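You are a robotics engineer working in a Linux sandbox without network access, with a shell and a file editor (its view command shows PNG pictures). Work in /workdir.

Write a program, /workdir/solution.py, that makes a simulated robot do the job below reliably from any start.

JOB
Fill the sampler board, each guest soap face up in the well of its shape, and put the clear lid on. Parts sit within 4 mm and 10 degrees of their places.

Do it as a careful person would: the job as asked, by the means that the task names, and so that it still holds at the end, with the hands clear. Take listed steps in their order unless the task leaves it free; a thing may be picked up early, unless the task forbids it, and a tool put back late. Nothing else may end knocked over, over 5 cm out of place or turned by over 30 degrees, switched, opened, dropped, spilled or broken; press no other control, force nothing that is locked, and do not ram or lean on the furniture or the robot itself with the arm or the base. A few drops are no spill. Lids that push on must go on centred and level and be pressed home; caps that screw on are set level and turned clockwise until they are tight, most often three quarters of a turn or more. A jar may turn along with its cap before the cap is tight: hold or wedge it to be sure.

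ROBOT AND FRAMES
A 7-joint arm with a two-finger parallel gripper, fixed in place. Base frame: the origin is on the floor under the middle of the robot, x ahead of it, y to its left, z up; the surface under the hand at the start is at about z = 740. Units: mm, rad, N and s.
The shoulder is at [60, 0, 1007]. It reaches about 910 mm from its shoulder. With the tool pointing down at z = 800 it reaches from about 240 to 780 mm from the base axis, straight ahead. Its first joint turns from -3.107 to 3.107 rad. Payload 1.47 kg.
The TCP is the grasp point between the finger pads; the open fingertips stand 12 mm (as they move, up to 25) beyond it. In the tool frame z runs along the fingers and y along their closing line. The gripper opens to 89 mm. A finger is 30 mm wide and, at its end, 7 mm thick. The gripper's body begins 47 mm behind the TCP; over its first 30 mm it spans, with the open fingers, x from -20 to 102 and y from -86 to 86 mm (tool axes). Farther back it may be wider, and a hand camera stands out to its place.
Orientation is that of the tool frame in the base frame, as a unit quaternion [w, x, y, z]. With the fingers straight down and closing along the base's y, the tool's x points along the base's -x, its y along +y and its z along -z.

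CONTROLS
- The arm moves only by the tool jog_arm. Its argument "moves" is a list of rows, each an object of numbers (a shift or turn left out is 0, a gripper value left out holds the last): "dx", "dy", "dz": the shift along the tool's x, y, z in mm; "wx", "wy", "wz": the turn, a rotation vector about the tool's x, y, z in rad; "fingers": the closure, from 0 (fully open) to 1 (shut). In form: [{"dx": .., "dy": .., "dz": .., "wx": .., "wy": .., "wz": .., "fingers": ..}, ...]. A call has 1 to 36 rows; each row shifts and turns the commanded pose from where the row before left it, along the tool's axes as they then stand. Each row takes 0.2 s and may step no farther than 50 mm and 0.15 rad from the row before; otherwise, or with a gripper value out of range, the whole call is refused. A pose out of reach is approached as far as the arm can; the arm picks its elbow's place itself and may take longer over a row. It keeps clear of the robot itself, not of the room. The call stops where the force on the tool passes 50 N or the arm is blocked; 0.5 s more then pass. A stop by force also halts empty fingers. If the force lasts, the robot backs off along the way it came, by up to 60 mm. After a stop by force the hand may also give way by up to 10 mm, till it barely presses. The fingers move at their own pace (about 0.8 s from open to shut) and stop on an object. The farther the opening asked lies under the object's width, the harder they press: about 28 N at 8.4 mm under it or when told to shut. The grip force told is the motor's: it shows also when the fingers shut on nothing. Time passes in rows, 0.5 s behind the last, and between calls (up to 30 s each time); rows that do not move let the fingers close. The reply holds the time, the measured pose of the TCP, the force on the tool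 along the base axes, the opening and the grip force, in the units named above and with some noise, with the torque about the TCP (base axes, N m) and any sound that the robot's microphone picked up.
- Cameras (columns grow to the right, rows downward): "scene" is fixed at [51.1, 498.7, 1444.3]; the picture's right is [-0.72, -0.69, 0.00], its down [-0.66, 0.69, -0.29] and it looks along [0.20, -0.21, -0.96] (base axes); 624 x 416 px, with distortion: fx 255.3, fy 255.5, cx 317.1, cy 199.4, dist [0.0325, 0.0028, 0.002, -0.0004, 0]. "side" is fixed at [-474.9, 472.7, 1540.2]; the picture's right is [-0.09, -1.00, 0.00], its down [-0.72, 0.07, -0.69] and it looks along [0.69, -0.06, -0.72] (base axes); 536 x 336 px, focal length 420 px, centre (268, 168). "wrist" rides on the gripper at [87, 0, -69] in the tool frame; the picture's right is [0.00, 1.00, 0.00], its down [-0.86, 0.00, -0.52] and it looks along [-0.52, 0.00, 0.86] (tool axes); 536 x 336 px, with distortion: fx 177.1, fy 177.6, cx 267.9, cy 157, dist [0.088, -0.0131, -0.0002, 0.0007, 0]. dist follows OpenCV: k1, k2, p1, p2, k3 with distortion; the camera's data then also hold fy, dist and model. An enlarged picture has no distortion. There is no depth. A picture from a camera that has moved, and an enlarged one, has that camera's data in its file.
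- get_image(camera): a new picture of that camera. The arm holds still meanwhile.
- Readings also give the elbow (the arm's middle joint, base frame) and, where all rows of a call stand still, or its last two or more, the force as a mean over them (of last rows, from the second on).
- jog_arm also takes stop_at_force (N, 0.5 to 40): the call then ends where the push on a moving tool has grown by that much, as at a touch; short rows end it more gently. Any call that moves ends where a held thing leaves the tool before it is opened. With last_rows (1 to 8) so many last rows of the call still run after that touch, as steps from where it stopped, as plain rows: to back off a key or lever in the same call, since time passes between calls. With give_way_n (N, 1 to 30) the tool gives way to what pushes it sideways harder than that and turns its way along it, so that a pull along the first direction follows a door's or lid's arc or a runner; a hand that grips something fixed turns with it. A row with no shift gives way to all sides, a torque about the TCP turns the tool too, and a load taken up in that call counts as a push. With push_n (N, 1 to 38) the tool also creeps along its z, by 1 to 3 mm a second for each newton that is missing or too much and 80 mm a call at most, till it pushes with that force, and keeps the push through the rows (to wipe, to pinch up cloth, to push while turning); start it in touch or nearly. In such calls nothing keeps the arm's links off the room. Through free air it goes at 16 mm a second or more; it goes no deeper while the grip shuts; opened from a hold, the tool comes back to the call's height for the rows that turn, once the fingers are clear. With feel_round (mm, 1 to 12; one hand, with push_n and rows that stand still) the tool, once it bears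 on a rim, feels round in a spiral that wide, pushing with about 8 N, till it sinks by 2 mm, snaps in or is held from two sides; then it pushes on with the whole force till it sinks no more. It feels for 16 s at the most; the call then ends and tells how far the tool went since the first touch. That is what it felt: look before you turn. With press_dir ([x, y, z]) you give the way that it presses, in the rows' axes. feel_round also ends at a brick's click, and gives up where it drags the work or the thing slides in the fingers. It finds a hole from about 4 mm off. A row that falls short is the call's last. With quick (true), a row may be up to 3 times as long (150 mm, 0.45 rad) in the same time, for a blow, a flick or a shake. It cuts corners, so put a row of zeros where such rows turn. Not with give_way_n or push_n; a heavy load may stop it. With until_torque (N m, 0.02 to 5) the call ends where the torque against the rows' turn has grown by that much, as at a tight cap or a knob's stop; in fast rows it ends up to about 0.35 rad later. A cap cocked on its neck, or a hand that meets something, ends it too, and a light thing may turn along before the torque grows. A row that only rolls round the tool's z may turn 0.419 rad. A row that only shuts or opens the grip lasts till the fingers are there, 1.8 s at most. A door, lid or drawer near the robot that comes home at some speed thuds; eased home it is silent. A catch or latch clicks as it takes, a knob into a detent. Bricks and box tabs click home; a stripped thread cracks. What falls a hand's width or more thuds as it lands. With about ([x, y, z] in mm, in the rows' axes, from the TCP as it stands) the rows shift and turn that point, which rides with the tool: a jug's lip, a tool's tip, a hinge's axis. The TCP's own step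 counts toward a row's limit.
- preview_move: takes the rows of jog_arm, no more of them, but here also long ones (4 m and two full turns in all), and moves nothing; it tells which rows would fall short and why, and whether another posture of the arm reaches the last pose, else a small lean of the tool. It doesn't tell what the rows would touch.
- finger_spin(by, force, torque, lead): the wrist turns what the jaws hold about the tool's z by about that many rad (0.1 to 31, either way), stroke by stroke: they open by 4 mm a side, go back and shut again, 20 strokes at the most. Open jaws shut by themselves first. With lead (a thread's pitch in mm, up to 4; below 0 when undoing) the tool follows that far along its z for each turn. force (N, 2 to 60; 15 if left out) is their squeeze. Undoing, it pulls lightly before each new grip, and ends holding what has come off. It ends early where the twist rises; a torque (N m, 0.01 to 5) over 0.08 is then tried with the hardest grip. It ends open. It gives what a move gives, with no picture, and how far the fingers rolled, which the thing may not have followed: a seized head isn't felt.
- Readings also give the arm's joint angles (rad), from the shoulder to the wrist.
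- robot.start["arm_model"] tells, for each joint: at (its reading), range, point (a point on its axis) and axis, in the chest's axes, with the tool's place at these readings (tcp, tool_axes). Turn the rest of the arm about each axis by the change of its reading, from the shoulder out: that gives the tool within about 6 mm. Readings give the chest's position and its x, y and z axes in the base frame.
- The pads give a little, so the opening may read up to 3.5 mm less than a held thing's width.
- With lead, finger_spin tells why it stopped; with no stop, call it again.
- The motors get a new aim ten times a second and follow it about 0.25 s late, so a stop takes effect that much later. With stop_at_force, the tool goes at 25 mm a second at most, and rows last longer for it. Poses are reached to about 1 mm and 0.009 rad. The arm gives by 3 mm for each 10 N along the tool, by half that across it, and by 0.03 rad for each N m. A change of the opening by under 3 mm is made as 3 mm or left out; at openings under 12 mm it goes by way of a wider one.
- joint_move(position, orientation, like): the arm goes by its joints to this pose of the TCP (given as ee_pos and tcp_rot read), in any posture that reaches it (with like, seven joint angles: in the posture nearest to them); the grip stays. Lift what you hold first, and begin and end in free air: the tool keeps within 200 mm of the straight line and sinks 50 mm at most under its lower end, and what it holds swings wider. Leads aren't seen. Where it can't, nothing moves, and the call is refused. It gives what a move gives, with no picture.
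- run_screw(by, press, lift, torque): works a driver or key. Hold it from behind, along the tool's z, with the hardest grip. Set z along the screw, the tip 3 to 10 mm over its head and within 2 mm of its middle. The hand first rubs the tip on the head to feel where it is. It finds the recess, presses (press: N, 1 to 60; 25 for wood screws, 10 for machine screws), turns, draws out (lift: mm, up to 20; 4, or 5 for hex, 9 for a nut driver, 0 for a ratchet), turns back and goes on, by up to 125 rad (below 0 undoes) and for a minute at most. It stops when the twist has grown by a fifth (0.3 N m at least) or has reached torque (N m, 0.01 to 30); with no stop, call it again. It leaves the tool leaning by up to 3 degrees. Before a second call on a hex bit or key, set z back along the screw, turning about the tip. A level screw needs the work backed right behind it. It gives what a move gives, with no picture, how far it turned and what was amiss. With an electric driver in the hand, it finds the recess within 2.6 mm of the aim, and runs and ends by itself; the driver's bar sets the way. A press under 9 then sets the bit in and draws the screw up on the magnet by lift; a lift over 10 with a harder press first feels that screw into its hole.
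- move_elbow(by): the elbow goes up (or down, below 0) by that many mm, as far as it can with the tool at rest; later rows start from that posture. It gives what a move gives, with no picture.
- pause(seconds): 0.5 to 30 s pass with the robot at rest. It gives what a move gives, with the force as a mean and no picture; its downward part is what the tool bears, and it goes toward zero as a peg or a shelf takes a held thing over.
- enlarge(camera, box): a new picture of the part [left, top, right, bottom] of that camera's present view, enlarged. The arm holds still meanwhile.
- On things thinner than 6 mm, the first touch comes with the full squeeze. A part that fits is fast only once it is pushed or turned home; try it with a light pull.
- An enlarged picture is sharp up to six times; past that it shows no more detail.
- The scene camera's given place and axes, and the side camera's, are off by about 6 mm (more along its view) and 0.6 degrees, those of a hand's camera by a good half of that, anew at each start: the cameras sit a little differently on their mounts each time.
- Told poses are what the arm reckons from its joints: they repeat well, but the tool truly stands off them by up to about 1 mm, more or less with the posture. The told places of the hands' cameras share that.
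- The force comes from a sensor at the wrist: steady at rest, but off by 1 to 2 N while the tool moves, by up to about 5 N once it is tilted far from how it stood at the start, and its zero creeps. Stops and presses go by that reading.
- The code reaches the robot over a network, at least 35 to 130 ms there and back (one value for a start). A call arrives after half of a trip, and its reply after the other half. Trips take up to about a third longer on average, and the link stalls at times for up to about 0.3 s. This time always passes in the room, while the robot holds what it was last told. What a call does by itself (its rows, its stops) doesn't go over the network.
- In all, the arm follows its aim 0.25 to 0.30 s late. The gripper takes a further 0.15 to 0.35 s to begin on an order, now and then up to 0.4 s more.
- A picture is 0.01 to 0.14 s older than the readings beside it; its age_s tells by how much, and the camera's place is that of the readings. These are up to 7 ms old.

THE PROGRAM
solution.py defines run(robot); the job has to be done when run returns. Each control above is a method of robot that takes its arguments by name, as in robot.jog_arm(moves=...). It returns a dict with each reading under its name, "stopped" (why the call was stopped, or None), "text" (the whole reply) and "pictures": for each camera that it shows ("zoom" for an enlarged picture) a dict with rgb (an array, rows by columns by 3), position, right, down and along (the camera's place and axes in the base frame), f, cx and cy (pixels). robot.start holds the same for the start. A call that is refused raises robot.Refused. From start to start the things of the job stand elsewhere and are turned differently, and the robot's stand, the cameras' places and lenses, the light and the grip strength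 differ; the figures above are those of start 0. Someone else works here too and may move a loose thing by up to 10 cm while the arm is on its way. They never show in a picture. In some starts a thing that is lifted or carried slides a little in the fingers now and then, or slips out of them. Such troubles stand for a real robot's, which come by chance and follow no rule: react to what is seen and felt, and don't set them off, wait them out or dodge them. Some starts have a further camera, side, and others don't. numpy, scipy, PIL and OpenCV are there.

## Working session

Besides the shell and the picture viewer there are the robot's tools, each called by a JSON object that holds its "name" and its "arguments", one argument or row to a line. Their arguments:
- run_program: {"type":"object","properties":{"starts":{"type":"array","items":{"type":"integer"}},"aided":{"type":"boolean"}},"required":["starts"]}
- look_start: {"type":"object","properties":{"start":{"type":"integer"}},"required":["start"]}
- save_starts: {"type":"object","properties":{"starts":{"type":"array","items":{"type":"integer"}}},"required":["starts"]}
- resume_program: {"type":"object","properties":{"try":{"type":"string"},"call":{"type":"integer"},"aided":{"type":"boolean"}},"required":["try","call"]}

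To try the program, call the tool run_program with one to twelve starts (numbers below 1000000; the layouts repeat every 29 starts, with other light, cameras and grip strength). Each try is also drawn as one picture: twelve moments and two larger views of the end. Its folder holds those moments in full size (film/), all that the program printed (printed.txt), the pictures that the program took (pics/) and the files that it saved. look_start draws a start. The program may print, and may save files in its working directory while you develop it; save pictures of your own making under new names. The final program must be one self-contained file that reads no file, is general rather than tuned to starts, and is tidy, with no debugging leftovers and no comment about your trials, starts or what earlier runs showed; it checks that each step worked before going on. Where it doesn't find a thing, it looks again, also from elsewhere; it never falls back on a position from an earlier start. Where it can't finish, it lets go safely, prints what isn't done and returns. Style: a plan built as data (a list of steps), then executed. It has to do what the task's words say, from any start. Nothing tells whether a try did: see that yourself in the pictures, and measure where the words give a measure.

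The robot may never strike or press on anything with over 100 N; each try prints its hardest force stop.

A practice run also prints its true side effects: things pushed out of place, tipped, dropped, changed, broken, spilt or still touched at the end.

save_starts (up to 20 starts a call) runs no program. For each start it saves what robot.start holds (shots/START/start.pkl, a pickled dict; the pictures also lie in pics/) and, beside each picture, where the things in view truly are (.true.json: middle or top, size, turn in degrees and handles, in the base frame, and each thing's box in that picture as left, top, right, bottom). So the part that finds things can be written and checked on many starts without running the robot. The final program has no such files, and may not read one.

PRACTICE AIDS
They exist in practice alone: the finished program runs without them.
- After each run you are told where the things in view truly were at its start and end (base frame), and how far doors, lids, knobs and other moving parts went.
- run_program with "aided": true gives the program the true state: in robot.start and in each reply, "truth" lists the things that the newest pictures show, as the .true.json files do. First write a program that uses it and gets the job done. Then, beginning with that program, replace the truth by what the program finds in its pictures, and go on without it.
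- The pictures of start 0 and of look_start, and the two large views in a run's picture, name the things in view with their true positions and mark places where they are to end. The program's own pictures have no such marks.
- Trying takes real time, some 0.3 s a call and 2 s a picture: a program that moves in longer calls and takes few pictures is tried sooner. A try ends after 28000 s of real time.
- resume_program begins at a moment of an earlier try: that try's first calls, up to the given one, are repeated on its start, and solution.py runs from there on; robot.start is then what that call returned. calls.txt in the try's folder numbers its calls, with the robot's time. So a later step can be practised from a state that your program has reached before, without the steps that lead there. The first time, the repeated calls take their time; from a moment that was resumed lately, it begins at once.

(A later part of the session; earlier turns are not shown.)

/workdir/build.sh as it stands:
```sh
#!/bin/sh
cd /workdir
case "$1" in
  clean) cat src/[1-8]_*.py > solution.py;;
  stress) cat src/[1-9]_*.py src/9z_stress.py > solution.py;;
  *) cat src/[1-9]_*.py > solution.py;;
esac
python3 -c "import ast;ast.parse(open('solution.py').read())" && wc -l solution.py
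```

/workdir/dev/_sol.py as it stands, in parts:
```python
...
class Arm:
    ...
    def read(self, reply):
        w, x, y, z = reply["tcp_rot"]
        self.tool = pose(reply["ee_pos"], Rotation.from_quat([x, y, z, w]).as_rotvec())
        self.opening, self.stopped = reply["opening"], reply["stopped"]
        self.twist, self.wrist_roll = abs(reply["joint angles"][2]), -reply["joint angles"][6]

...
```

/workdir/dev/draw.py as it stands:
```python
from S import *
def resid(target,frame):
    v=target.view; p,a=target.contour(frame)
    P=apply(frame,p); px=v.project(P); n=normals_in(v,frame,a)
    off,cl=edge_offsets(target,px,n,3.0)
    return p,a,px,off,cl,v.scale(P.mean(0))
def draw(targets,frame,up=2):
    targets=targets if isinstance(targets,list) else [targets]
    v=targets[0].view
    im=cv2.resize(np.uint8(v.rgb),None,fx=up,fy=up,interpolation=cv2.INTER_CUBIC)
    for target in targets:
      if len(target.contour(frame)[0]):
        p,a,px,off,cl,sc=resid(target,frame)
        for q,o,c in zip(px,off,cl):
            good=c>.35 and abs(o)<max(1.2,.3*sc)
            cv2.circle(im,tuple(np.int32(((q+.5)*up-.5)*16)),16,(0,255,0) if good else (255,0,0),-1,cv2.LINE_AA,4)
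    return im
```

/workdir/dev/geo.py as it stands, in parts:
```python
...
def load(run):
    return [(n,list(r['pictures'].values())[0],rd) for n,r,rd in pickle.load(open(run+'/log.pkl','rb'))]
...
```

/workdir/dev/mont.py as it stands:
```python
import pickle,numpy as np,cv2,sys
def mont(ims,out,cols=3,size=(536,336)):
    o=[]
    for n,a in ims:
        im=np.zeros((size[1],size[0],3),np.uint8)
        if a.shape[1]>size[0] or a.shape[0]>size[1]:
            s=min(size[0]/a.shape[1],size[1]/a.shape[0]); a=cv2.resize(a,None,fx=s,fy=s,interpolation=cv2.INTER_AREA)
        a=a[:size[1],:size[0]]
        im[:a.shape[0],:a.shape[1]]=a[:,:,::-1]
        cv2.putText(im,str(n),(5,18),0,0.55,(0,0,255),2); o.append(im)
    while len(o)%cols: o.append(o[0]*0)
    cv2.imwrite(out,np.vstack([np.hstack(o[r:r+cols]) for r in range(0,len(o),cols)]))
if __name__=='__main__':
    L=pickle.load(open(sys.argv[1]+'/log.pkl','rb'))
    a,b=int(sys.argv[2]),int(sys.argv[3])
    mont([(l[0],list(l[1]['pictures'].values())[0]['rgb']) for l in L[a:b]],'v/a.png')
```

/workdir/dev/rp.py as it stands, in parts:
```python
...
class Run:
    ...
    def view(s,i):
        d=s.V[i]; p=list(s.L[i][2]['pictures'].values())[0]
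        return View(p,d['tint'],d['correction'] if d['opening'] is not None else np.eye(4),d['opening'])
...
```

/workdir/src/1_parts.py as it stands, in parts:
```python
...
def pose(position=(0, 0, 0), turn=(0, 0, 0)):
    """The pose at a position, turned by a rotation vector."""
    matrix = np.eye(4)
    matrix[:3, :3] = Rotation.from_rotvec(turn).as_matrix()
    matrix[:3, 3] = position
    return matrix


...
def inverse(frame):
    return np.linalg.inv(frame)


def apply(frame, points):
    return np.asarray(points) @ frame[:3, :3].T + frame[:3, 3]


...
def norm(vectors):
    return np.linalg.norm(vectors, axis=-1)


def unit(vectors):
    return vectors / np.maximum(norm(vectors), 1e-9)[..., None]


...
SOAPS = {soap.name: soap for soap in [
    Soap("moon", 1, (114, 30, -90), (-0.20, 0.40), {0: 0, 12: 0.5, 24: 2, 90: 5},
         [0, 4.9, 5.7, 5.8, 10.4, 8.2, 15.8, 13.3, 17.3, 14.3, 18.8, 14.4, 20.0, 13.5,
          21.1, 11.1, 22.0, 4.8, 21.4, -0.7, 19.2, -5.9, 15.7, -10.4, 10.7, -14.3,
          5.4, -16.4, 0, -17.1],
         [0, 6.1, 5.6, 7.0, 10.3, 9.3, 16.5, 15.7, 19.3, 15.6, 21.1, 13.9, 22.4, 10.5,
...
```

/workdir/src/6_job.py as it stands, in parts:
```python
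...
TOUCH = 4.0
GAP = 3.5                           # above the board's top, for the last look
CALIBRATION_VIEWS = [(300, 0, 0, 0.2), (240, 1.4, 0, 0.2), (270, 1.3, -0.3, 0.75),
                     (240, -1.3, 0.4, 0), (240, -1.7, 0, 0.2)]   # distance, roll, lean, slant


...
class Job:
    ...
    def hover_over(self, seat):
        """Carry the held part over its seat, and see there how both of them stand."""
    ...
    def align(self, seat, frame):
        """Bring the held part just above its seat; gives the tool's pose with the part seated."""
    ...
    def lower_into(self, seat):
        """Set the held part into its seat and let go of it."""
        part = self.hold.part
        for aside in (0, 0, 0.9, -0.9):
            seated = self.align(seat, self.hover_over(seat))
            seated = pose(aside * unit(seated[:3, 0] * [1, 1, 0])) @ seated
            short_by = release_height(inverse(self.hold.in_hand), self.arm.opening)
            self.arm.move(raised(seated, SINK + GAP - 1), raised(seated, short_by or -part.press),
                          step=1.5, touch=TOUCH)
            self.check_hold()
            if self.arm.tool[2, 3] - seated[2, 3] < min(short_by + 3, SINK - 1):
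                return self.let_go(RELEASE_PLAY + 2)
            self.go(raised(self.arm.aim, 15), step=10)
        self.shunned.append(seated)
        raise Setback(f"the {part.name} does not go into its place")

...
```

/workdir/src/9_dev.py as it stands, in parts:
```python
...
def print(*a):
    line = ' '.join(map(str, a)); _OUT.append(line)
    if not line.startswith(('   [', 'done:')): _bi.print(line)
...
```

```bash
cd /workdir && for s in 37 38; do echo == $s; awk '/done: seat the star/{f=1} /done: seat the triangle/{f=0} f' runs/017_start$s/printed.txt | sed 's/array//g; s/  */ /g' | cut -c1-170; done; echo == 29;  awk '/^ *\[(9[0-9]|10[0-9]|11[0-9]|12[0-2])\]|^done/' runs/017_start29/printed.txt | sed 's/array//g; s/  */ /g' | cut -c1-170 | sed -n 5,45p
```

```text
== 37
done: seat the star soap
 [52] fit_standing_soap triangle q 0.95 n 187 face 1.00 [ 0.8 -0.44 -0.21] 
 [52] panel_evidence 22.1 
 [52] best_move cost 0.7 direct 
 [54] fit_soap_again q 0.96 n 188 [0.14 0.14 0.13 0.09 0.18 1.91] 
 [57] fit_soap_again q 0.97 n 177 [-0.07 -0.36 -0.12 -0. 0.08 -2.69] 
 [57] pick ('triangle', ([536.36, 268.09, 739.97]), 'tilt 0.00 width 36.7 opening 36.7 roll -0.82 twist 0.04', ([-0.31, 0.14, 0.33, -2.06, -2.47, -0.68])) 
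 [59] fit_held_soap q 0.90 n 177 [-0.7 0.18 0.56 -1.6 1.54 -2.23] 
 [60] fit see_board q 1.00 n 610 [-0.06 -0.07 0.02 -0.03 0.06 0.33]
 [60] misfit 1.22 [-0.39 -1.12 58.76 -4.7 -4.3 1.43]
 [62] fit_held_soap q 0.83 n 176 [-0.07 0.14 0.11 0.91 2.83 0.17] 
 [62] fit glimpse_board q 0.96 n 114 [ 0.16 0.22 -0.04 -0. -0.13 -0.31]
 [62] misfit 0.68 [-0.5 0.41 14.17 4.8 -3.31 1.41]
 [63] stop: stopped in row 8: the force on the tool changed by as much as was asked; the commanded pos [-0.1, -0.1, 0.1] 36.7
 [63] short [-0.26 0.09 9.44 1.61 2.47 2.84]
 [67] fit_held_soap q 0.83 n 176 [-0.12 -0.06 0.11 -1.55 0.53 0.08] 
 [68] fit see_board q 1.00 n 615 [ 0.05 0.03 -0.26 0.01 -0.04 0.51]
 [68] misfit 0.51 [ 0.35 0.1 59.54 -0.02 -1.6 -8.14]
 [70] fit_held_soap q 0.84 n 176 [ 0.01 0.09 0.01 2.06 -0.76 1.01] 
 [70] fit glimpse_board q 0.96 n 116 [ 0.09 0.01 0.1 0.04 0.03 -0.02]
 [70] misfit 0.28 [-0.1 -0.26 13.77 2. -1.42 -0.39]
 [71] stop: stopped in row 7: the force on the tool changed by as much as was asked; the commanded pos [-0.3, 0.5, 0.2] 36.7
 [71] short [ 0.32 -0.35 9.04 2.65 -3.63 -4.06]
 [75] fit_held_soap q 0.84 n 176 [ 0.03 -0.09 -0.01 -0.86 3.89 -1.62] 
 [76] fit see_board q 1.00 n 613 [-0.19 -0.22 0.04 -0.03 0.01 -0.25]
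 [76] misfit 0.31 [ 0.11 0.28 59.43 -4.98 0.99 0.99]
 [78] fit_held_soap q 0.85 n 176 [ 0.02 0.07 -0.02 2.12 -1.33 2.36] 
 [78] fit glimpse_board q 0.99 n 116 [ 0.2 0.11 -0.03 0.02 -0.12 -0.15]
 [78] misfit 1.16 [-1.07 -0.38 14.4 0.11 -3.73 -1.13]
 [80] fit_held_soap q 0.84 n 176 [ 0.04 -0. -0.04 0.62 1.11 -0.05] 
 [80] fit glimpse_board q 0.90 n 115 [ 0.02 -0.03 0.21 0.07 0.16 0.28]
 [80] misfit 1.26 [ 1.11 0.55 14.84 6.17 5.69 -1.28]
 [82] fit_held_soap q 0.84 n 176 [ 0.01 -0.02 -0.01 0.68 -0.61 0.88] 
 [82] fit glimpse_board q 0.97 n 117 [ 0.31 0.05 -0.13 0.02 -0.19 -0.21]
 [82] misfit 0.87 [-0.62 -0.53 14.35 1.32 -4.33 -2.31]
 [83] stop: stopped in row 8: the force on the tool changed by as much as was asked; the commanded pos [-0.5, 0.2, 0.4] 36.7
 [83] short [-0.18 0.06 10.3 -0.27 2.9 5.76]
 [87] fit_held_soap q 0.82 n 176 [-0.04 -0.07 0.03 -1.71 2. -1.19] 
 [88] fit see_board q 1.00 n 609 [-0.22 0.13 0.03 -0.06 0.15 -0.15]
 [88] misfit 0.38 [ 0.36 0.08 58.96 -0.19 -5.82 -0.94]
 [90] fit_held_soap q 0.84 n 176 [ 0.04 0.08 -0.03 1.46 -1.37 0.56] 
 [90] fit glimpse_board q 0.95 n 115 [-0.14 -0.02 0.06 -0.02 -0.09 -0.18]
 [90] misfit 0.39 [ 0.13 -0.33 14.24 -2.01 2.37 -1.34]
 [94] fit shows_seated q 1.00 n 115 [-0.45 0.46 0.01 -0.83 -1.32 2.38]
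== 38
done: seat the star soap
 [53] fit_standing_soap triangle q 0.98 n 187 face 1.00 [ 0.39 -0.82 -0.18] 
 [53] panel_evidence 26.1 
 [53] best_move cost 0.7 direct 
 [55] fit_soap_again q 0.99 n 187 [-0.1 0.04 -0.08 0.06 -0.12 -0.76] 
 [58] fit_soap_again q 0.96 n 175 [-0.5 -0.26 -0.06 0.06 -0.2 -2.06] 
 [58] pick ('triangle', ([739.36, 114.17, 740. ]), 'tilt 0.00 width 36.7 opening 36.8 roll -0.32 twist 0.24', ([ 1.01, -0.35, -1.47, 1.29, 1.53, 5.37])) 
 [60] fit_held_soap q 0.86 n 178 [-0.37 -0.07 5.24 -0.48 7.88 4.62] 
 [61] fit see_board q 1.00 n 780 [-0.34 -0.35 0.14 -0.01 0.34 0.21]
 [61] misfit 1.12 [ -0.35 -0.85 53.75 5.18 -3.67 -10.15]
 [63] fit_held_soap q 0.89 n 178 [ 0.25 0.04 -0.24 3.35 -4.53 -3.47] 
 [63] fit glimpse_board q 0.83 n 96 [ 0.17 -0.09 -0.15 -0.04 -0.08 0.07]
 [63] misfit 0.56 [-0.28 -0.11 14.8 -1.29 8.94 11.25]
 [64] stop: stopped in row 6: the force on the tool changed by as much as was asked; the commanded pos [-0.1, 0.2, 0.4] 36.8
 [64] short [ 0.22 -0.07 10.19 -3.26 0.34 -4.69]
 [68] fit_held_soap q 0.83 n 178 [ 0.06 0.04 -0.13 1.81 -0.45 4.45] 
 [69] fit see_board q 1.00 n 806 [-0.11 -0.05 0.09 0.1 0.14 0.26]
 [69] misfit 1.43 [-0.78 -1.15 58.57 0.4 1.48 -2.05]
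 [71] fit_held_soap q 0.85 n 178 [-0.15 -0.11 0.23 0.52 2.68 -1.36] 
 [71] fit glimpse_board q 0.83 n 95 [-0.16 0.17 -0.12 -0.05 -0.08 -0.33]
 [71] misfit 0.48 [-0.46 0.06 14.57 2.94 0.29 -0.66]
 [72] stop: stopped in row 6: the force on the tool changed by as much as was asked; the commanded pos [-0.4, 0.3, 0.7] 36.8
 [72] short [ 0.04 -0.32 9.9 3.45 1. 0.06]
 [76] fit_held_soap q 0.87 n 178 [-0.16 0.01 0.16 -1.49 2.38 1.5 ] 
 [77] fit see_board q 1.00 n 812 [ 0.38 0.19 -0.04 0.06 0.37 -0.04]
 [77] misfit 1.76 [-0.94 -1.47 58.61 -2.38 0.39 -1.19]
 [79] fit_held_soap q 0.89 n 178 [ 0.22 0.03 -0.22 1.52 -1.87 -1.95] 
 [79] fit glimpse_board q 0.83 n 96 [-0.18 -0.14 -0.04 -0.04 -0.1 0.02]
 [79] misfit 0.39 [-0.03 -0.38 14.8 -2.77 3.18 0.43]
 [80] stop: stopped in row 7: the force on the tool changed by as much as was asked; the commanded pos [0.0, 0.1, 0.5] 36.8
 [80] short [-0.14 0.04 10.99 -0.79 -2.14 -0.07]
 [84] fit_held_soap q 0.85 n 178 [-0.04 0.06 -0.04 -0.16 -1.1 3.27] 
 [85] fit see_board q 1.00 n 807 [ 0.13 0.16 -0.11 0.01 0.07 -0.36]
 [85] misfit 2.00 [-0.11 -1.96 58.31 -4.45 5.64 -1.47]
 [87] fit_held_soap q 0.84 n 178 [ 0.02 -0.05 0.04 -0.88 1.14 -4.18] 
 [87] fit glimpse_board q 0.82 n 96 [ 0.05 -0.27 0.07 0.04 0.03 0.06]
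 [87] misfit 0.44 [-0.35 0.18 14.45 1.39 -2.36 2.75]
 [91] fit shows_seated q 1.00 n 116 [ 0.23 -0.26 -0.16 1.33 -0.77 8.97]
== 29
done: seat the triangle soap
 [90] stop: stopped in row 13: the force on the tool changed by as much as was asked; the commanded po [0.4, 0.2, 0.4] 35.6
 [90] short [-0.2 -0.12 1.26 -4.05 -0.4 0.39]
 [94] fit shows_seated q 1.00 n 102 [ 0.06 -0.26 -0.22 1.54 -1.77 -0.1 ]
done: seat the heart soap
 [97] fit_standing_soap hexagon q 1.00 n 186 face 1.00 [ 0.2 0.11 -0.1 ] 
 [97] panel_evidence 22.1 
 [97] best_move cost 0.7 direct 
 [99] fit_soap_again q 0.99 n 185 [ 0.1 -0.54 0.04 0.02 0.11 -2.95] 
 [102] fit_soap_again q 0.91 n 158 [-0.66 0.13 -0.13 0.17 0.01 1.91] 
 [102] pick ('hexagon', ([ 0.12, 578.09, 739.97]), 'tilt 0.00 width 36.4 opening 36.4 roll -0.46 twist 0.63', ([ 0.9 , -0.36, 0.84, 1.37, -1.45, -2.17])) 
 [104] fit_held_soap q 0.86 n 160 [-0.15 0.05 0.1 1.67 0.34 5.5 ] 
 [105] fit see_board q 1.00 n 719 [-0.07 0.36 -0.13 0.01 0.18 -0.6 ]
 [105] misfit 1.54 [-0.29 -1.42 59.56 -1.13 -0.39 -4.63]
 [107] fit_held_soap q 0.89 n 160 [ 0.07 -0.06 -0. 3.62 -2.1 -1. ] 
 [107] fit glimpse_board q 0.95 n 120 [ 0.29 -0.07 -0.19 -0.04 -0.03 0.14]
 [107] misfit 0.55 [-0.44 -0.21 14.07 -0.14 3.91 -3.05]
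 [108] stop: stopped in row 6: the force on the tool changed by as much as was asked; the commanded pos [0.0, 0.1, -0.1] 36.4
 [108] short [ 0.63 0.34 11.13 -2.66 1.85 1.97]
 [112] fit_held_soap q 0.84 n 160 [-0.03 0.07 -0.03 -0.51 3.63 1.69] 
 [113] fit see_board q 1.00 n 715 [-0.24 -0.09 0.38 -0.21 0.23 0.15]
 [113] misfit 0.94 [-0.41 -0.77 59.34 6.18 -3.49 -3.23]
 [115] fit_held_soap q 0.90 n 160 [ 0.06 -0.07 0. 1.22 -1.31 -0.93] 
 [115] fit glimpse_board q 0.96 n 119 [ 0.36 0.2 -0.26 -0.08 -0.07 -0.29]
 [115] misfit 0.96 [-0.82 -0.39 14.47 4.09 5.84 -2.37]
 [116] stop: stopped in row 7: the force on the tool changed by as much as was asked; the commanded pos [0.0, 0.1, -0.2] 36.4
 [116] short [ 0.14 -0.02 11.02 0.86 5.55 2.34]
 [120] fit_held_soap q 0.88 n 160 [-0.06 0.04 0.02 -0.6 2.88 2.59] 
 [121] fit see_board q 1.00 n 711 [-0.22 -0.16 0.16 0.07 0.22 0.22]
 [121] misfit 0.73 [ 0.19 -0.61 59.55 0.97 -8.97 -5.11]
done: seat the hexagon soap
done: seat the clover soap
done: seat the diamond soap
done: seat the square soap
done: seat the drop soap
done: seat the oval soap
done: check the wells
done: put the lid on
done: check the lid
```

```bash
cd /workdir && cat dev/rp.py
```

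```text
from draw import *
from mont import mont
import pickle,sys,glob
class Run:
    def __init__(s,n):
        a=str(n).split('.'); s.dir=glob.glob(f'/workdir/runs/{int(a[0]):03d}_'+('*' if len(a)==1 else 'start'+a[1]))[0]
        s.start,s.L=pickle.load(open(s.dir+'/log.pkl','rb'))
        s.V={e[2]['id']:e[2] for e in s.L if e[0]=='view'}
        s.call={}; c=0
        for i,e in enumerate(s.L):
            if e[0] not in ('view','fit','move'): c+=1
            s.call[i]=c
        s.idx={}
        for i,c in s.call.items(): s.idx.setdefault(c,i)
        s.fits=[dict(e[2],who=e[1]) for e in s.L if e[0]=='fit']
    def view(s,i):
        d=s.V[i]; p=list(s.L[i][2]['pictures'].values())[0]
        return View(p,d['tint'],d['correction'] if d['opening'] is not None else np.eye(4),d['opening'])
    def at(s,call): return s.view(s.idx[call])
    def targets(s,f):
        o=[]
        if 'desc' in f:
            for name,i,a,k in f['desc']:
                a=[SOAPS[x] if isinstance(x,str) else x for x in a]
                o.append(globals()[name](s.view(i),*a,**k))
            return o
        for i in f['views']:
            v=s.view(i); a=f['vars']; k=f['kind']
            if k.startswith('soap'): o+=soap_targets([v],SOAPS[a['soap']],a['upper_only'])
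            elif k.startswith('board'): o.append(board_target(v,a['filled'],a['in_front']))
            else: o.append(lid_target(v))
        return o
    def first(s,call,who=None):
        return max([f for f in s.fits if f['call']==call and (who is None or f['who']==who)],key=lambda f:f['quality']-(f['who']=='panel_evidence'))
def gray(a): return np.uint8(np.dstack([np.clip(a,0,1)]*3)*255)
if __name__=='__main__':
    R=Run(sys.argv[1]); ims=[]
    for a in sys.argv[2:]:
        a=a.split(':'); c=int(a[0].rstrip('mp'))
        if a[0].endswith('p'): ims.append((c,np.uint8(R.at(c).rgb))); continue
        f=R.first(c,a[1] if len(a)>1 else None)
        T=R.targets(f); G={}
        for t in T: G.setdefault(t.view.rgb.tobytes()[:5000]+t.view.frame.tobytes(),[]).append(t)
        for g in G.values():
            ims.append(('%d %s %.2f'%(c,f['who'],f['quality']),draw(g,f['frame'],1)))
            if a[0].endswith('m'): ims.append(('',gray(g[0].inside)))
    mont(ims,'/workdir/v/a.png',cols=3 if len(ims)<10 else 4)
```

```bash
cd /workdir/dev && python3 rp.py 17.37 57 62:fit_held_soap 62:glimpse_board 70:fit_held_soap 90:fit_held_soap 94
```

```text
(no output)
```

View /workdir/v/a.png

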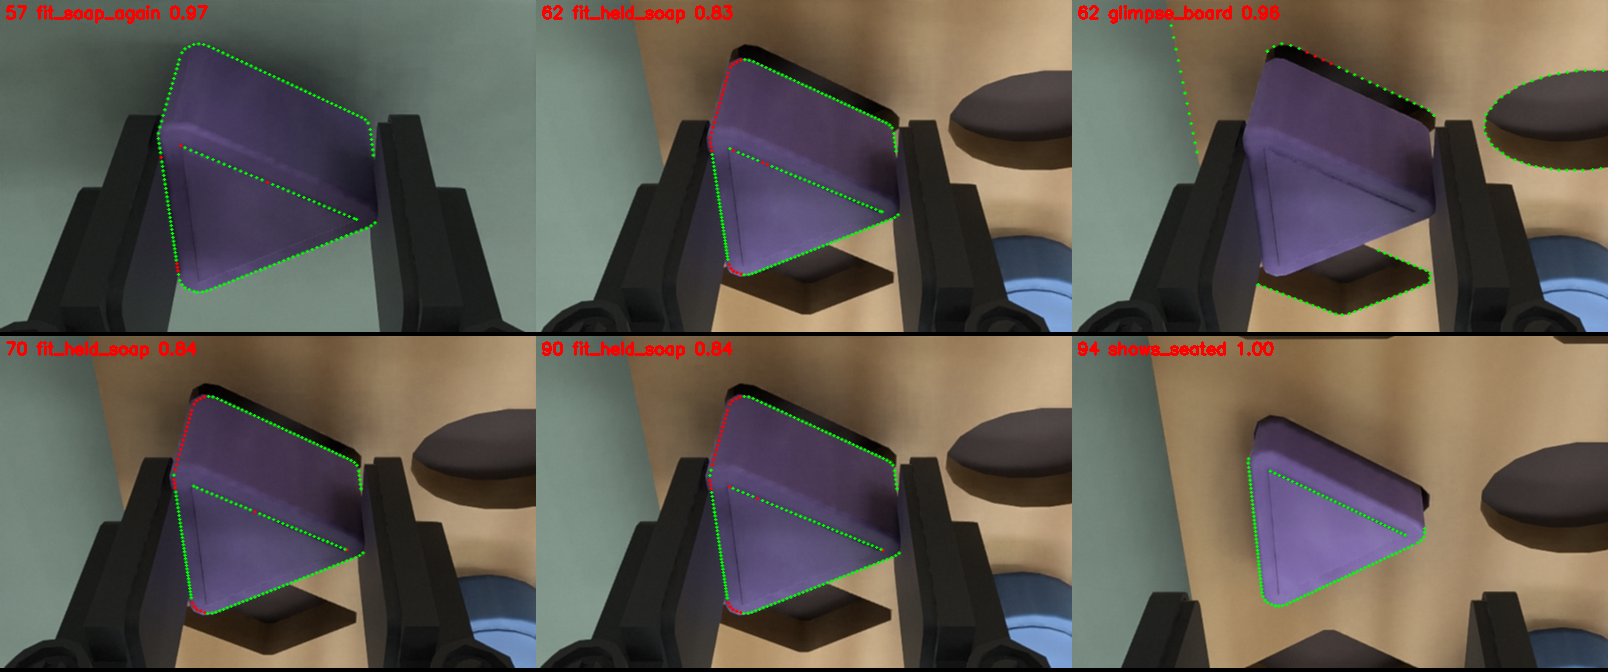

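```bash
cd /workdir/dev && cat > t16.py <<'E'
from rp import *
import collections
np.set_printoptions(precision=2,suppress=True,linewidth=200)
runs=[d.split('/')[-1] for d in sorted(glob.glob('/workdir/runs/01[4-9]_*')+glob.glob('/workdir/runs/02*_*'))]
if len(sys.argv)>1: runs=[r for r in runs if any(r.startswith(a) for a in sys.argv[1:])]
rows=collections.defaultdict(list)
for r in runs:
    try: R=Run('%d.%s'%(int(r[:3]),r.split('start')[1]))
    except Exception as e: continue
    held=None; lastmove=None; rims=0; picked=None
    for i,e in enumerate(R.L):
        if e[0]=='fit':
            f=e[2]; d=f['desc'][0]
            if d[0]!='outline_target': continue
            name=d[2][0]; V=R.V[d[1]]
            if e[1]=='fit_soap_again': picked=(name,inverse(V['vtool'])@f['frame']); rims=0; held=None
            elif e[1]=='fit_held_soap': held=(name,inverse(V['vtool'])@f['frame'],f['quality']); 
            elif e[1]=='shows_seated' and held and held[0]==name and lastmove is not None and picked and picked[0]==name:
                tool=lastmove['tool']; was=tool@held[1]
                ax=tool[:3,:3]; x=unit(ax[:,0]*[1,1,0]); y=np.cross(x,[0,0,1])
                mid=lambda F: apply(F,(0,0,20))
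                off=mid(f['frame'])-mid(was)
                slide=apply(held[1],(0,0,12))-apply(picked[1],(0,0,12))
                rows[name].append((r,off@x,off@y,*slide,rims,held[2]))
                held=None
        elif e[0]=='move' and e[1].get('step')==1.5:
            lastmove=e[2]
            if e[2]['tool'][2,3]-e[2]['target'][2,3]>6: rims+=1
for n,v in rows.items():
    a=np.array([x[1:] for x in v]); ns=norm(a[:,2:5])<1.6
    print('%-9s n %d  seated-held x %.2f±%.2f y %.2f±%.2f | no-slide(%d) held-picked'%(n,len(a),a[:,0].mean(),a[:,0].std(),a[:,1].mean(),a[:,1].std(),ns.sum()),a[ns,2:5].mean(0),a[ns,2:5].std(0),'rims',[(x[0],x[6]) for x in v if x[6]])
pickle.dump(dict(rows),open('t16.pkl','wb'))
E
timeout 550 python3 t16.py
```

```text
moon      n 27  seated-held x -0.13±0.43 y -0.03±0.57 | no-slide(27) held-picked [ 0.04  0.01 -0.09] [0.13 0.07 0.17] rims []
star      n 24  seated-held x 0.03±0.54 y 0.03±0.54 | no-slide(23) held-picked [-0.04  0.    0.09] [0.19 0.02 0.12] rims []
triangle  n 22  seated-held x 0.18±0.53 y 0.06±0.61 | no-slide(18) held-picked [-0.13 -0.01  0.11] [0.24 0.11 0.23] rims [('017_start37', 3), ('017_start38', 3)]
heart     n 24  seated-held x -0.03±0.71 y 0.03±0.47 | no-slide(21) held-picked [-0.06 -0.01  0.05] [0.18 0.05 0.17] rims []
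hexagon   n 26  seated-held x 0.13±0.52 y 0.02±0.52 | no-slide(25) held-picked [-0.07 -0.01  0.09] [0.09 0.05 0.11] rims [('017_start29', 3)]
clover    n 25  seated-held x 0.23±0.60 y -0.03±0.55 | no-slide(24) held-picked [-0.08 -0.    0.11] [0.16 0.02 0.3 ] rims []
diamond   n 25  seated-held x 0.06±0.55 y 0.23±0.54 | no-slide(23) held-picked [-0.2  -0.1   0.17] [0.17 0.23 0.27] rims []
square    n 25  seated-held x -2.42±11.62 y -3.86±19.04 | no-slide(25) held-picked [ 0.34  0.02 -0.16] [0.21 0.1  0.37] rims [('017_start36', 1)]
drop      n 26  seated-held x -0.58±0.74 y 0.03±0.53 | no-slide(26) held-picked [-0.03  0.06 -0.03] [0.23 0.38 0.16] rims []
oval      n 27  seated-held x -3.05±16.78 y 3.47±17.15 | no-slide(26) held-picked [-0.08  0.02  0.07] [0.09 0.05 0.16] rims [('015_start1', 1)]
```

```bash
cd /workdir/dev && python3 - <<'E'
import pickle,numpy as np
np.set_printoptions(precision=2,suppress=True,linewidth=200)
r=pickle.load(open('t16.pkl','rb'))
for run in ['017_start%d'%k for k in range(29,39)]:
    print(run,' '.join('%s %+.1f/%+.1f%s'%(n[:3],x[1],x[2],'*'*x[6]) for n,v in r.items() for x in v if x[0]==run))
E
grep -h "solve_mount" /workdir/runs/017*/printed.txt | sed 's/array//g; s/  */ /g'; awk '/^ *\[(12[0-9]|13[0-9])\]/' /workdir/runs/017_start29/printed.txt | sed 's/array//g; s/  */ /g' | cut -c1-170 | head -22; awk '/^ *\[(14[0-9]|15[0-9])\]/' /workdir/runs/017_start36/printed.txt | sed 's/array//g; s/  */ /g' | cut -c1-170 | head -32; python3 rp.py 17.29 102 107:fit_held_soap 107:glimpse_board 115:fit_held_soap 115:glimpse_board 105:see_board
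```

```text
017_start29 moo +0.0/+0.7 sta -0.3/-0.1 tri +0.1/+0.4 hea -0.3/+0.6 hex -0.7/+0.2*** clo -0.9/-0.0 dia -0.8/-0.5 squ -0.3/-0.3 dro +0.0/-1.4 ova -0.5/+0.1
017_start30 moo +0.1/+0.4 sta -0.4/+0.8 tri -0.1/+0.8 hea +0.1/+0.5 hex +0.7/+0.7 clo +1.0/+1.6 dia -0.5/+0.8 squ -0.7/+0.7 dro -0.3/+0.0 ova -0.1/+0.5
017_start31 moo +0.3/-0.3 sta +0.5/-0.4 tri +0.4/-0.7 hea +0.3/+0.4 hex +0.9/-0.4 clo +0.9/-0.2 dia +1.0/+0.2 squ +0.2/-0.6 dro +0.1/+0.1 ova +0.7/+0.0
017_start32 moo +0.3/-0.5 sta +0.1/+0.6 tri +0.6/+0.6 hea -0.8/+0.4 hex +0.4/+0.6 clo +0.8/+0.1 dia +0.2/+0.1 squ +0.1/+0.1 dro -0.4/+0.6 ova +0.7/+0.7
017_start33 moo -0.1/-0.2 sta +0.3/-0.3 tri -0.2/-0.2 hea -0.2/-0.3 hex +0.3/-0.4 clo +0.5/-0.1 dia +0.1/-0.6 squ -0.3/-0.1 dro -0.7/-0.3 ova +0.5/+0.3
017_start34 moo -0.5/-0.4 sta -0.6/-0.3 tri +0.1/-0.5 hea -1.6/-0.2 hex +0.3/-0.5 clo -0.0/-1.0 dia -0.5/+0.1 squ -0.6/-0.6 dro -1.9/+0.8 ova +0.5/-0.4
017_start35 moo -0.2/+0.8 sta -0.2/-0.5 tri +0.1/-0.7 hea -0.2/-0.4 hex +0.3/-0.9 clo +0.8/-0.6 dia -0.2/-0.5 squ +0.2/-0.6 dro -1.2/+0.3 ova +0.6/-0.1
017_start36 moo -0.6/-0.3 sta +0.1/+0.1 tri -0.1/-0.4 hea -0.4/-0.3 hex +0.0/-0.1 clo -0.0/-0.0 dia -0.2/-0.4 squ -0.2/-0.0* dro -0.8/+0.0 ova -0.3/+0.4
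017_start37 moo -0.1/+0.3 sta +0.2/+0.5 tri +0.9/-0.1*** hea -0.0/+0.3 hex +0.4/+0.2 clo +0.8/+0.1 dia -0.1/+0.7 squ +0.3/+0.4 dro -1.2/-0.0 ova -0.0/-0.4
017_start38 moo -0.6/+0.6 sta -0.8/+1.0 tri -0.8/+0.9*** hea -0.0/+0.5 hex -1.1/+0.7 clo -0.9/+0.6 dia -0.9/+0.5 squ +0.1/+0.6 dro -1.9/+0.2 ova -1.4/+0.3
 [12] solve_mount (([-2.78, -3.05, 1.76, -1.9 , 4.12, 3.59]), ([344.61, 415.11, 740.07]), np.float64(-45.19), np.float64(0.54)) 
 [14] solve_mount (([-4.19, 0.61, -0.23, 2.82, -2.27, 0.01]), ([593.5 , 199.77, 740.43]), np.float64(147.07), np.float64(0.44)) 
 [12] solve_mount (([-3.44, 2.99, 0.55, -5.85, 6.63, -2.38]), ([418.36, 223.06, 740.47]), np.float64(2.48), np.float64(0.34)) 
 [14] solve_mount (([-0.41, -1.18, 2.74, -1.98, -0.92, 2.92]), ([500.72, 114.58, 739.99]), np.float64(-90.92), np.float64(0.66)) 
 [14] solve_mount (([-0.42, 3.66, -4.02, 2.8 , -0.62, 0.22]), ([ 434.66, -301.85, 740.02]), np.float64(-52.19), np.float64(0.47)) 
 [12] solve_mount (([-1.67, -1.13, 2.86, 3.6 , 0.65, 0.16]), ([322.97, 424.32, 740.28]), np.float64(-127.67), np.float64(0.54)) 
 [14] solve_mount (([ 1.47, 1.58, 7.46, -1.11, 1.23, -1.96]), ([532.91, 76.48, 739.83]), np.float64(167.22), np.float64(1.07)) 
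 [14] solve_mount (([-2.64, -1.94, -2.03, -5.89, 5.44, -3.77]), ([643.66, 46.66, 740.24]), np.float64(1.39), np.float64(0.69)) 
 [14] solve_mount (([ 5.65, -2.4 , -0.01, 1.42, 0.33, 0.62]), ([586.13, -34.2 , 740.18]), np.float64(-173.89), np.float64(0.52)) 
 [14] solve_mount (([ 3.38, 0.48, -8.91, -0.72, -1.86, 3.35]), ([440.99, 44.63, 740.18]), np.float64(166.46), np.float64(0.46)) 
 [120] fit_held_soap q 0.88 n 160 [-0.06 0.04 0.02 -0.6 2.88 2.59] 
 [121] fit see_board q 1.00 n 711 [-0.22 -0.16 0.16 0.07 0.22 0.22]
 [121] misfit 0.73 [ 0.19 -0.61 59.55 0.97 -8.97 -5.11]
 [123] fit_held_soap q 0.86 n 160 [ 0.07 -0.03 -0.03 0.55 -1.55 -2.43] 
 [123] fit glimpse_board q 0.96 n 119 [ 0.19 0.08 0.02 -0.11 -0.01 -0.37]
 [123] misfit 0.74 [-0.53 -0.32 14.08 -2.58 1.42 5.96]
 [124] stop: stopped in row 7: the force on the tool changed by as much as was asked; the commanded pos [-0.1, 0.2, -0.1] 36.4
 [124] short [-0.5 -0.5 10.95 4.35 -0.24 -1.92]
 [128] fit_held_soap q 0.88 n 160 [-0.02 0.06 -0.02 -1.37 3.07 1.21] 
 [129] fit see_board q 0.99 n 714 [-0.15 0.13 -0.05 0.04 0.08 0.06]
 [129] misfit 0.59 [-0.28 -0.4 59.12 1.35 -4.47 -5.43]
 [131] fit_held_soap q 0.86 n 160 [ 0.02 -0.06 0.02 2.39 -3.27 -0.54] 
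 [131] fit glimpse_board q 0.92 n 123 [ 0.28 -0.17 0.06 -0.08 -0.03 -0.25]
 [131] misfit 0.78 [ 0.25 -0.66 14.56 -1.75 2.08 3.81]
 [135] fit shows_seated q 1.00 n 113 [-0.58 -0.27 0.01 0.72 -1.23 10.15]
 [138] fit_standing_soap clover q 0.93 n 194 face 1.00 [ 0.1 -0.2 -0.03] 
 [138] panel_evidence 19.5 
 [138] best_move cost 0.7 direct 
 [141] fit_soap_again q 0.98 n 184 [-0.17 -0.17 -0.23 0.03 -0.05 -3.54] 
 [144] fit_soap_again q 0.99 n 114 [ 0.06 -0.22 -0.2 0.11 -0.13 3.39] 
 [144] pick ('square', ([522.18, 539.21, 740.02]), 'tilt 0.08 width 34.0 opening 33.9 roll -0.42 twist 0.29', ([-0.53, 0.12, 0.44, -1.68, 0.16, 1.02])) 
 [146] fit_held_soap q 0.90 n 113 [ 0.24 0.02 -0.25 0.61 -8.85 -5.75] 
 [147] fit see_board q 1.00 n 345 [0.11 0.32 0.26 0.13 0.06 0.7 ]
 [147] misfit 0.91 [-0.68 -0.51 59.13 -1.5 4.83 2.65]
 [149] fit_held_soap q 0.93 n 113 [-0.07 -0.12 0.11 -0.98 -9.3 -1.99] 
 [149] fit glimpse_board q 0.98 n 53 [ 0.09 -0.01 -0.01 -0.06 -0.07 -0.52]
 [149] misfit 0.60 [-0.04 0.49 14.03 -2.75 14.28 5.43]
 [150] stop: stopped in row 8: the force on the tool changed by as much as was asked; the commanded pos [-0.2, 0.1, -0.5] 33.9
 [150] short [ 0.45 0.18 6.89 0.8 -0.45 -3.89]
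 [154] fit_held_soap q 0.96 n 112 [ 0.13 0.05 -0.12 -0.04 17.19 6.63] 
 [155] fit see_board q 1.00 n 341 [0.28 0.07 0.23 0.12 0.09 0.17]
 [155] misfit 0.69 [ -0.52 -0.42 59.64 0.94 -19.42 -1.05]
 [157] fit_held_soap q 0.97 n 113 [ -0.09 -0.06 0.05 -2.14 -21.17 -3.5 ] 
 [157] fit glimpse_board q 0.98 n 57 [ 0.29 -0.06 -0.17 -0. -0.14 -0.27]
 [157] misfit 1.23 [-0.95 0.65 13.34 -3.83 20.69 3.06]
 [159] fit_held_soap q 0.99 n 113 [ 0.11 0. -0.01 1.05 14.26 -4.04] 
 [159] fit glimpse_board q 1.00 n 53 [-0.08 -0.06 0.05 -0.07 -0.11 -0.72]
 [159] misfit 0.14 [ -0.12 -0.02 15.24 -1.06 -12.04 -0.68]
```

View /workdir/v/a.png

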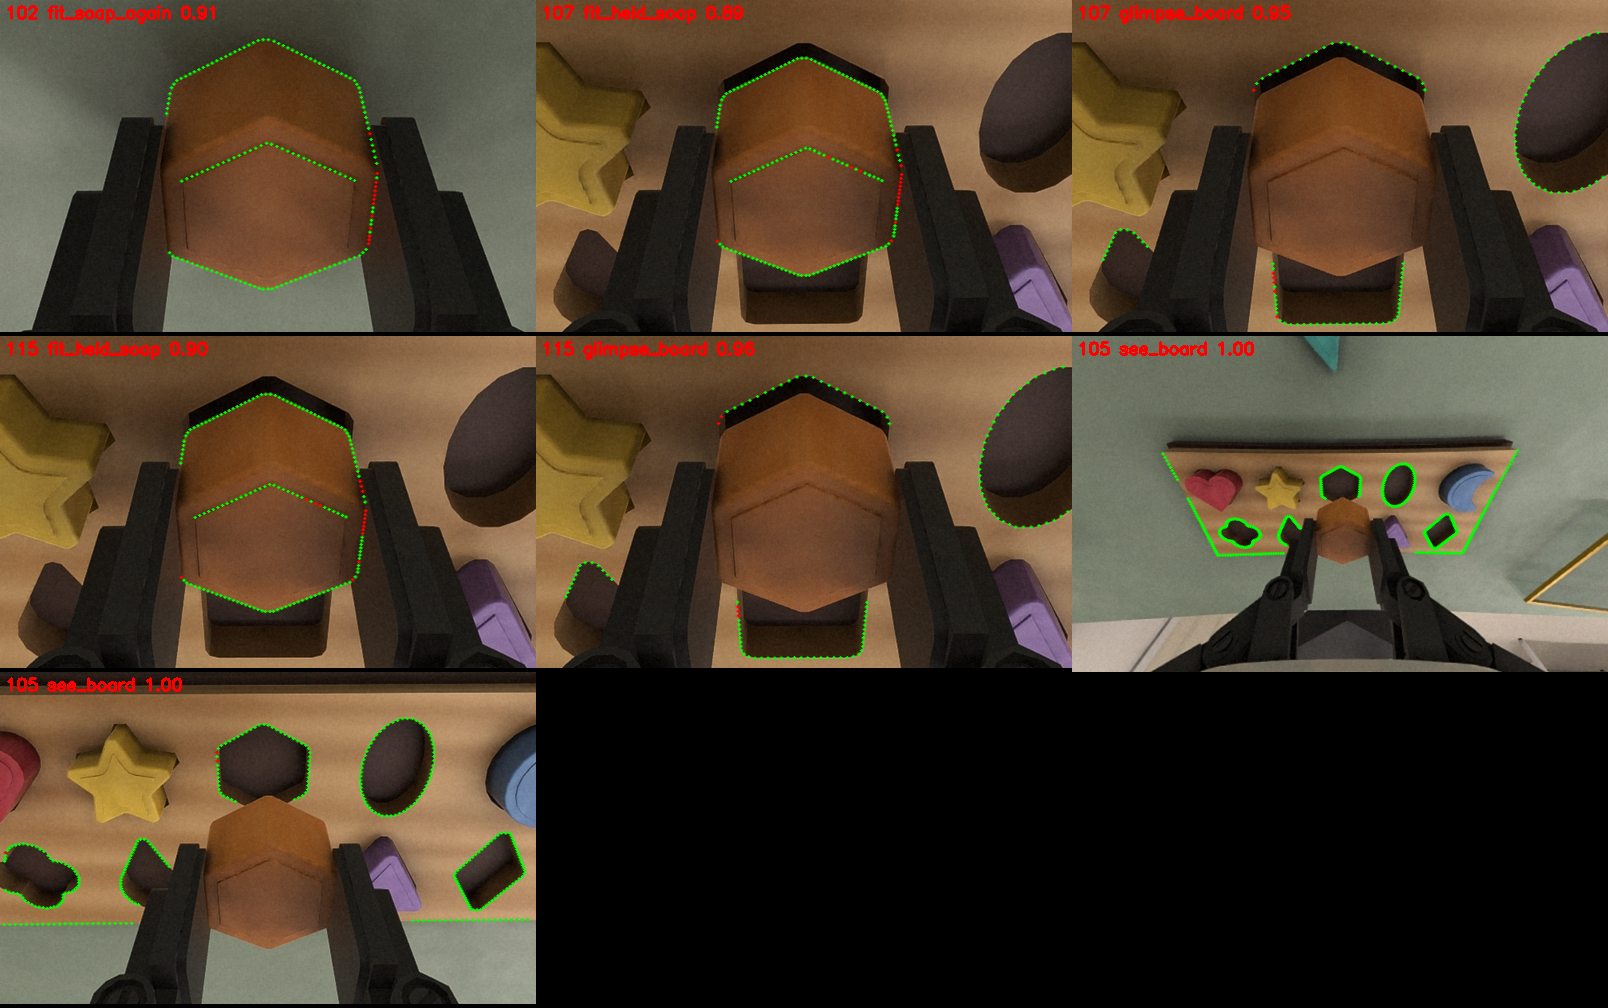

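```bash
cd /workdir/dev && cat > t17.py <<'E'
from rp import *
import collections
np.set_printoptions(precision=2,suppress=True,linewidth=200)
runs=[d.split('/')[-1] for d in sorted(glob.glob('/workdir/runs/01[4-9]_*')+glob.glob('/workdir/runs/02*_*'))]
if len(sys.argv)>1: runs=[r for r in runs if any(r.startswith(a) for a in sys.argv[1:])]
out=[]
for r in runs:
    try: R=Run('%d.%s'%(int(r[:3]),r.split('start')[1]))
    except Exception as e: continue
    put={}; name=None; fin={}
    for i,e in enumerate(R.L):
        if e[0]=='fit':
            f=e[2]; d=f['desc'][0]
            if d[0]!='outline_target': continue
            name=d[2][0]; V=R.V[d[1]]
            if e[1]=='shows_seated' and len(V['filled'])==10:
                fin[name]=(apply(f['frame'],(0,0,20))-apply(f['guess'],(0,0,20)),unit((R.view(d[1]).eye-f['frame'][:3,3])*[1,1,0]))
        elif e[0]=='move' and e[1].get('step')==1.5 and name:
            put[name]=(e[2]['tool'],e[2]['target'])
    for n in fin:
        if n in put:
            tool,tg=put[n]; x=unit(tool[:3,0]*[1,1,0]); y=np.cross(x,[0,0,1]); ex=tool[:3,3]-tg[:3,3]
            out.append((r,n,fin[n][0][:2],fin[n][1][:2],x[:2],y[:2],ex[:2]))
pickle.dump(out,open('t17.pkl','wb'))
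def reg(rows):
    A=np.vstack([np.column_stack([o[3],o[4],o[5],o[6]]) for o in rows]); b=np.concatenate([o[2] for o in rows])
    c=np.linalg.lstsq(A,b,rcond=None)[0]; return c,(b-A@c).std()
print('all (view, x, y, exec)',*reg(out))
for n in SOAPS: print(n,*reg([o for o in out if o[1]==n]))
for r in runs:
    rows=[o for o in out if o[0]==r]
    if rows: print(r,*reg(rows))
E
timeout 550 python3 t17.py
```

```text
all (view, x, y, exec) [0.01 0.18 0.05 0.31] 0.31757935565830536
moon [-0.14  0.02  0.07  0.47] 0.24094280877575028
star [-0.03  0.21 -0.06  0.48] 0.22419600232479242
triangle [-0.12  0.37 -0.04  0.53] 0.25276751328790525
heart [0.07 0.19 0.03 0.14] 0.3276125926696897
hexagon [0.16 0.38 0.16 0.3 ] 0.24106006043887834
clover [0.01 0.18 0.09 0.38] 0.2453571464679704
diamond [-0.14  0.08  0.11  0.6 ] 0.27843478468701105
square [-0.14  0.19 -0.02  0.33] 0.31859173893665504
drop [-0.14 -0.2   0.11  0.2 ] 0.2763753580227993
oval [ 0.23  0.17  0.09 -0.22] 0.28484623143819626
014_start12 [-0.06  0.28 -0.06  0.29] 0.2749107554888229
014_start13 [0.24 0.21 0.22 0.33] 0.2850842866642008
014_start14 [-0.06  0.43  0.22  0.37] 0.27097862384498284
015_start1 [ 0.09  0.28 -0.06 -0.06] 0.1902497725333889
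015_start11 [-0.01 -0.06  0.23  0.73] 0.21275511065380148
015_start17 [-0.4   0.17  0.13  0.84] 0.2542589374432533
015_start19 [ 0.09 -0.04 -0.21  0.45] 0.4396263884870682
015_start2 [ 0.17  0.03  0.29 -0.03] 0.30399184065548807
015_start20 [0.06 0.24 0.1  0.12] 0.11071094292026719
015_start28 [0.12 0.08 0.16 0.6 ] 0.3346682827117153
015_start7 [-0.07  0.18 -0.11  0.2 ] 0.282697008602589
016_start18 [0.06 0.01 0.18 0.02] 0.2863107131910466
016_start20 [0.07 0.33 0.12 0.54] 0.18113353875495317
016_start24 [-0.15 -0.04 -0.08  0.3 ] 0.157411007048395
016_start25 [ 0.25  0.07 -0.12 -0.08] 0.2656157832994229
016_start3 [ 0.03  0.17 -0.09  0.35] 0.26617241977915457
016_start6 [-0.06  0.22 -0.12  0.79] 0.21809914931975471
017_start29 [-0.18  0.41  0.02 -0.01] 0.2569954706701582
017_start30 [0.01 0.22 0.16 0.22] 0.243161193345366
017_start31 [0.01 0.16 0.12 0.29] 0.26505162001583205
017_start32 [0.05 0.29 0.03 0.15] 0.2938826023664289
017_start33 [-0.05  0.46  0.16  0.28] 0.25238169813280553
017_start34 [0.39 0.16 0.25 0.11] 0.2690827639668088
017_start35 [ 0.22  0.43 -0.07  0.08] 0.21543215004325109
017_start36 [0.01 0.25 0.01 0.13] 0.2542810618972141
017_start37 [ 0.14 -0.06 -0.    0.67] 0.25758924021807916
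017_start38 [-0.1   0.27  0.1   0.33] 0.3457922179033711
```

```bash
cd /workdir && python3 - <<'E'
s=open('src/6_job.py').read()
a="""        for aside in (0, 0, 0.9, -0.9):
            seated = self.align(seat, self.hover_over(seat))
            seated = pose(aside * unit(seated[:3, 0] * [1, 1, 0])) @ seated
"""
b="""        for aim in AIMS:
            seated = self.align(seat, self.hover_over(seat))
            seated = pose(seated[:3, :2] @ aim * [1, 1, 0]) @ seated
"""
assert a in s; s=s.replace(a,b)
a="""GAP = 3.5                           # above the board's top, for the last look
"""
b="""GAP = 3.5                           # above the board's top, for the last look
# Shifts along the tool's x and y, taken in turn while a part meets the rim of its seat.
AIMS = [(-0.25, 0), (-1.0, 0), (0.6, 0), (-0.25, 0.7), (-0.25, -0.7), (-1.6, 0)]
"""
assert a in s; s=s.replace(a,b)
open('src/6_job.py','w').write(s)
E
./build.sh
```

```text
1862 solution.py
```

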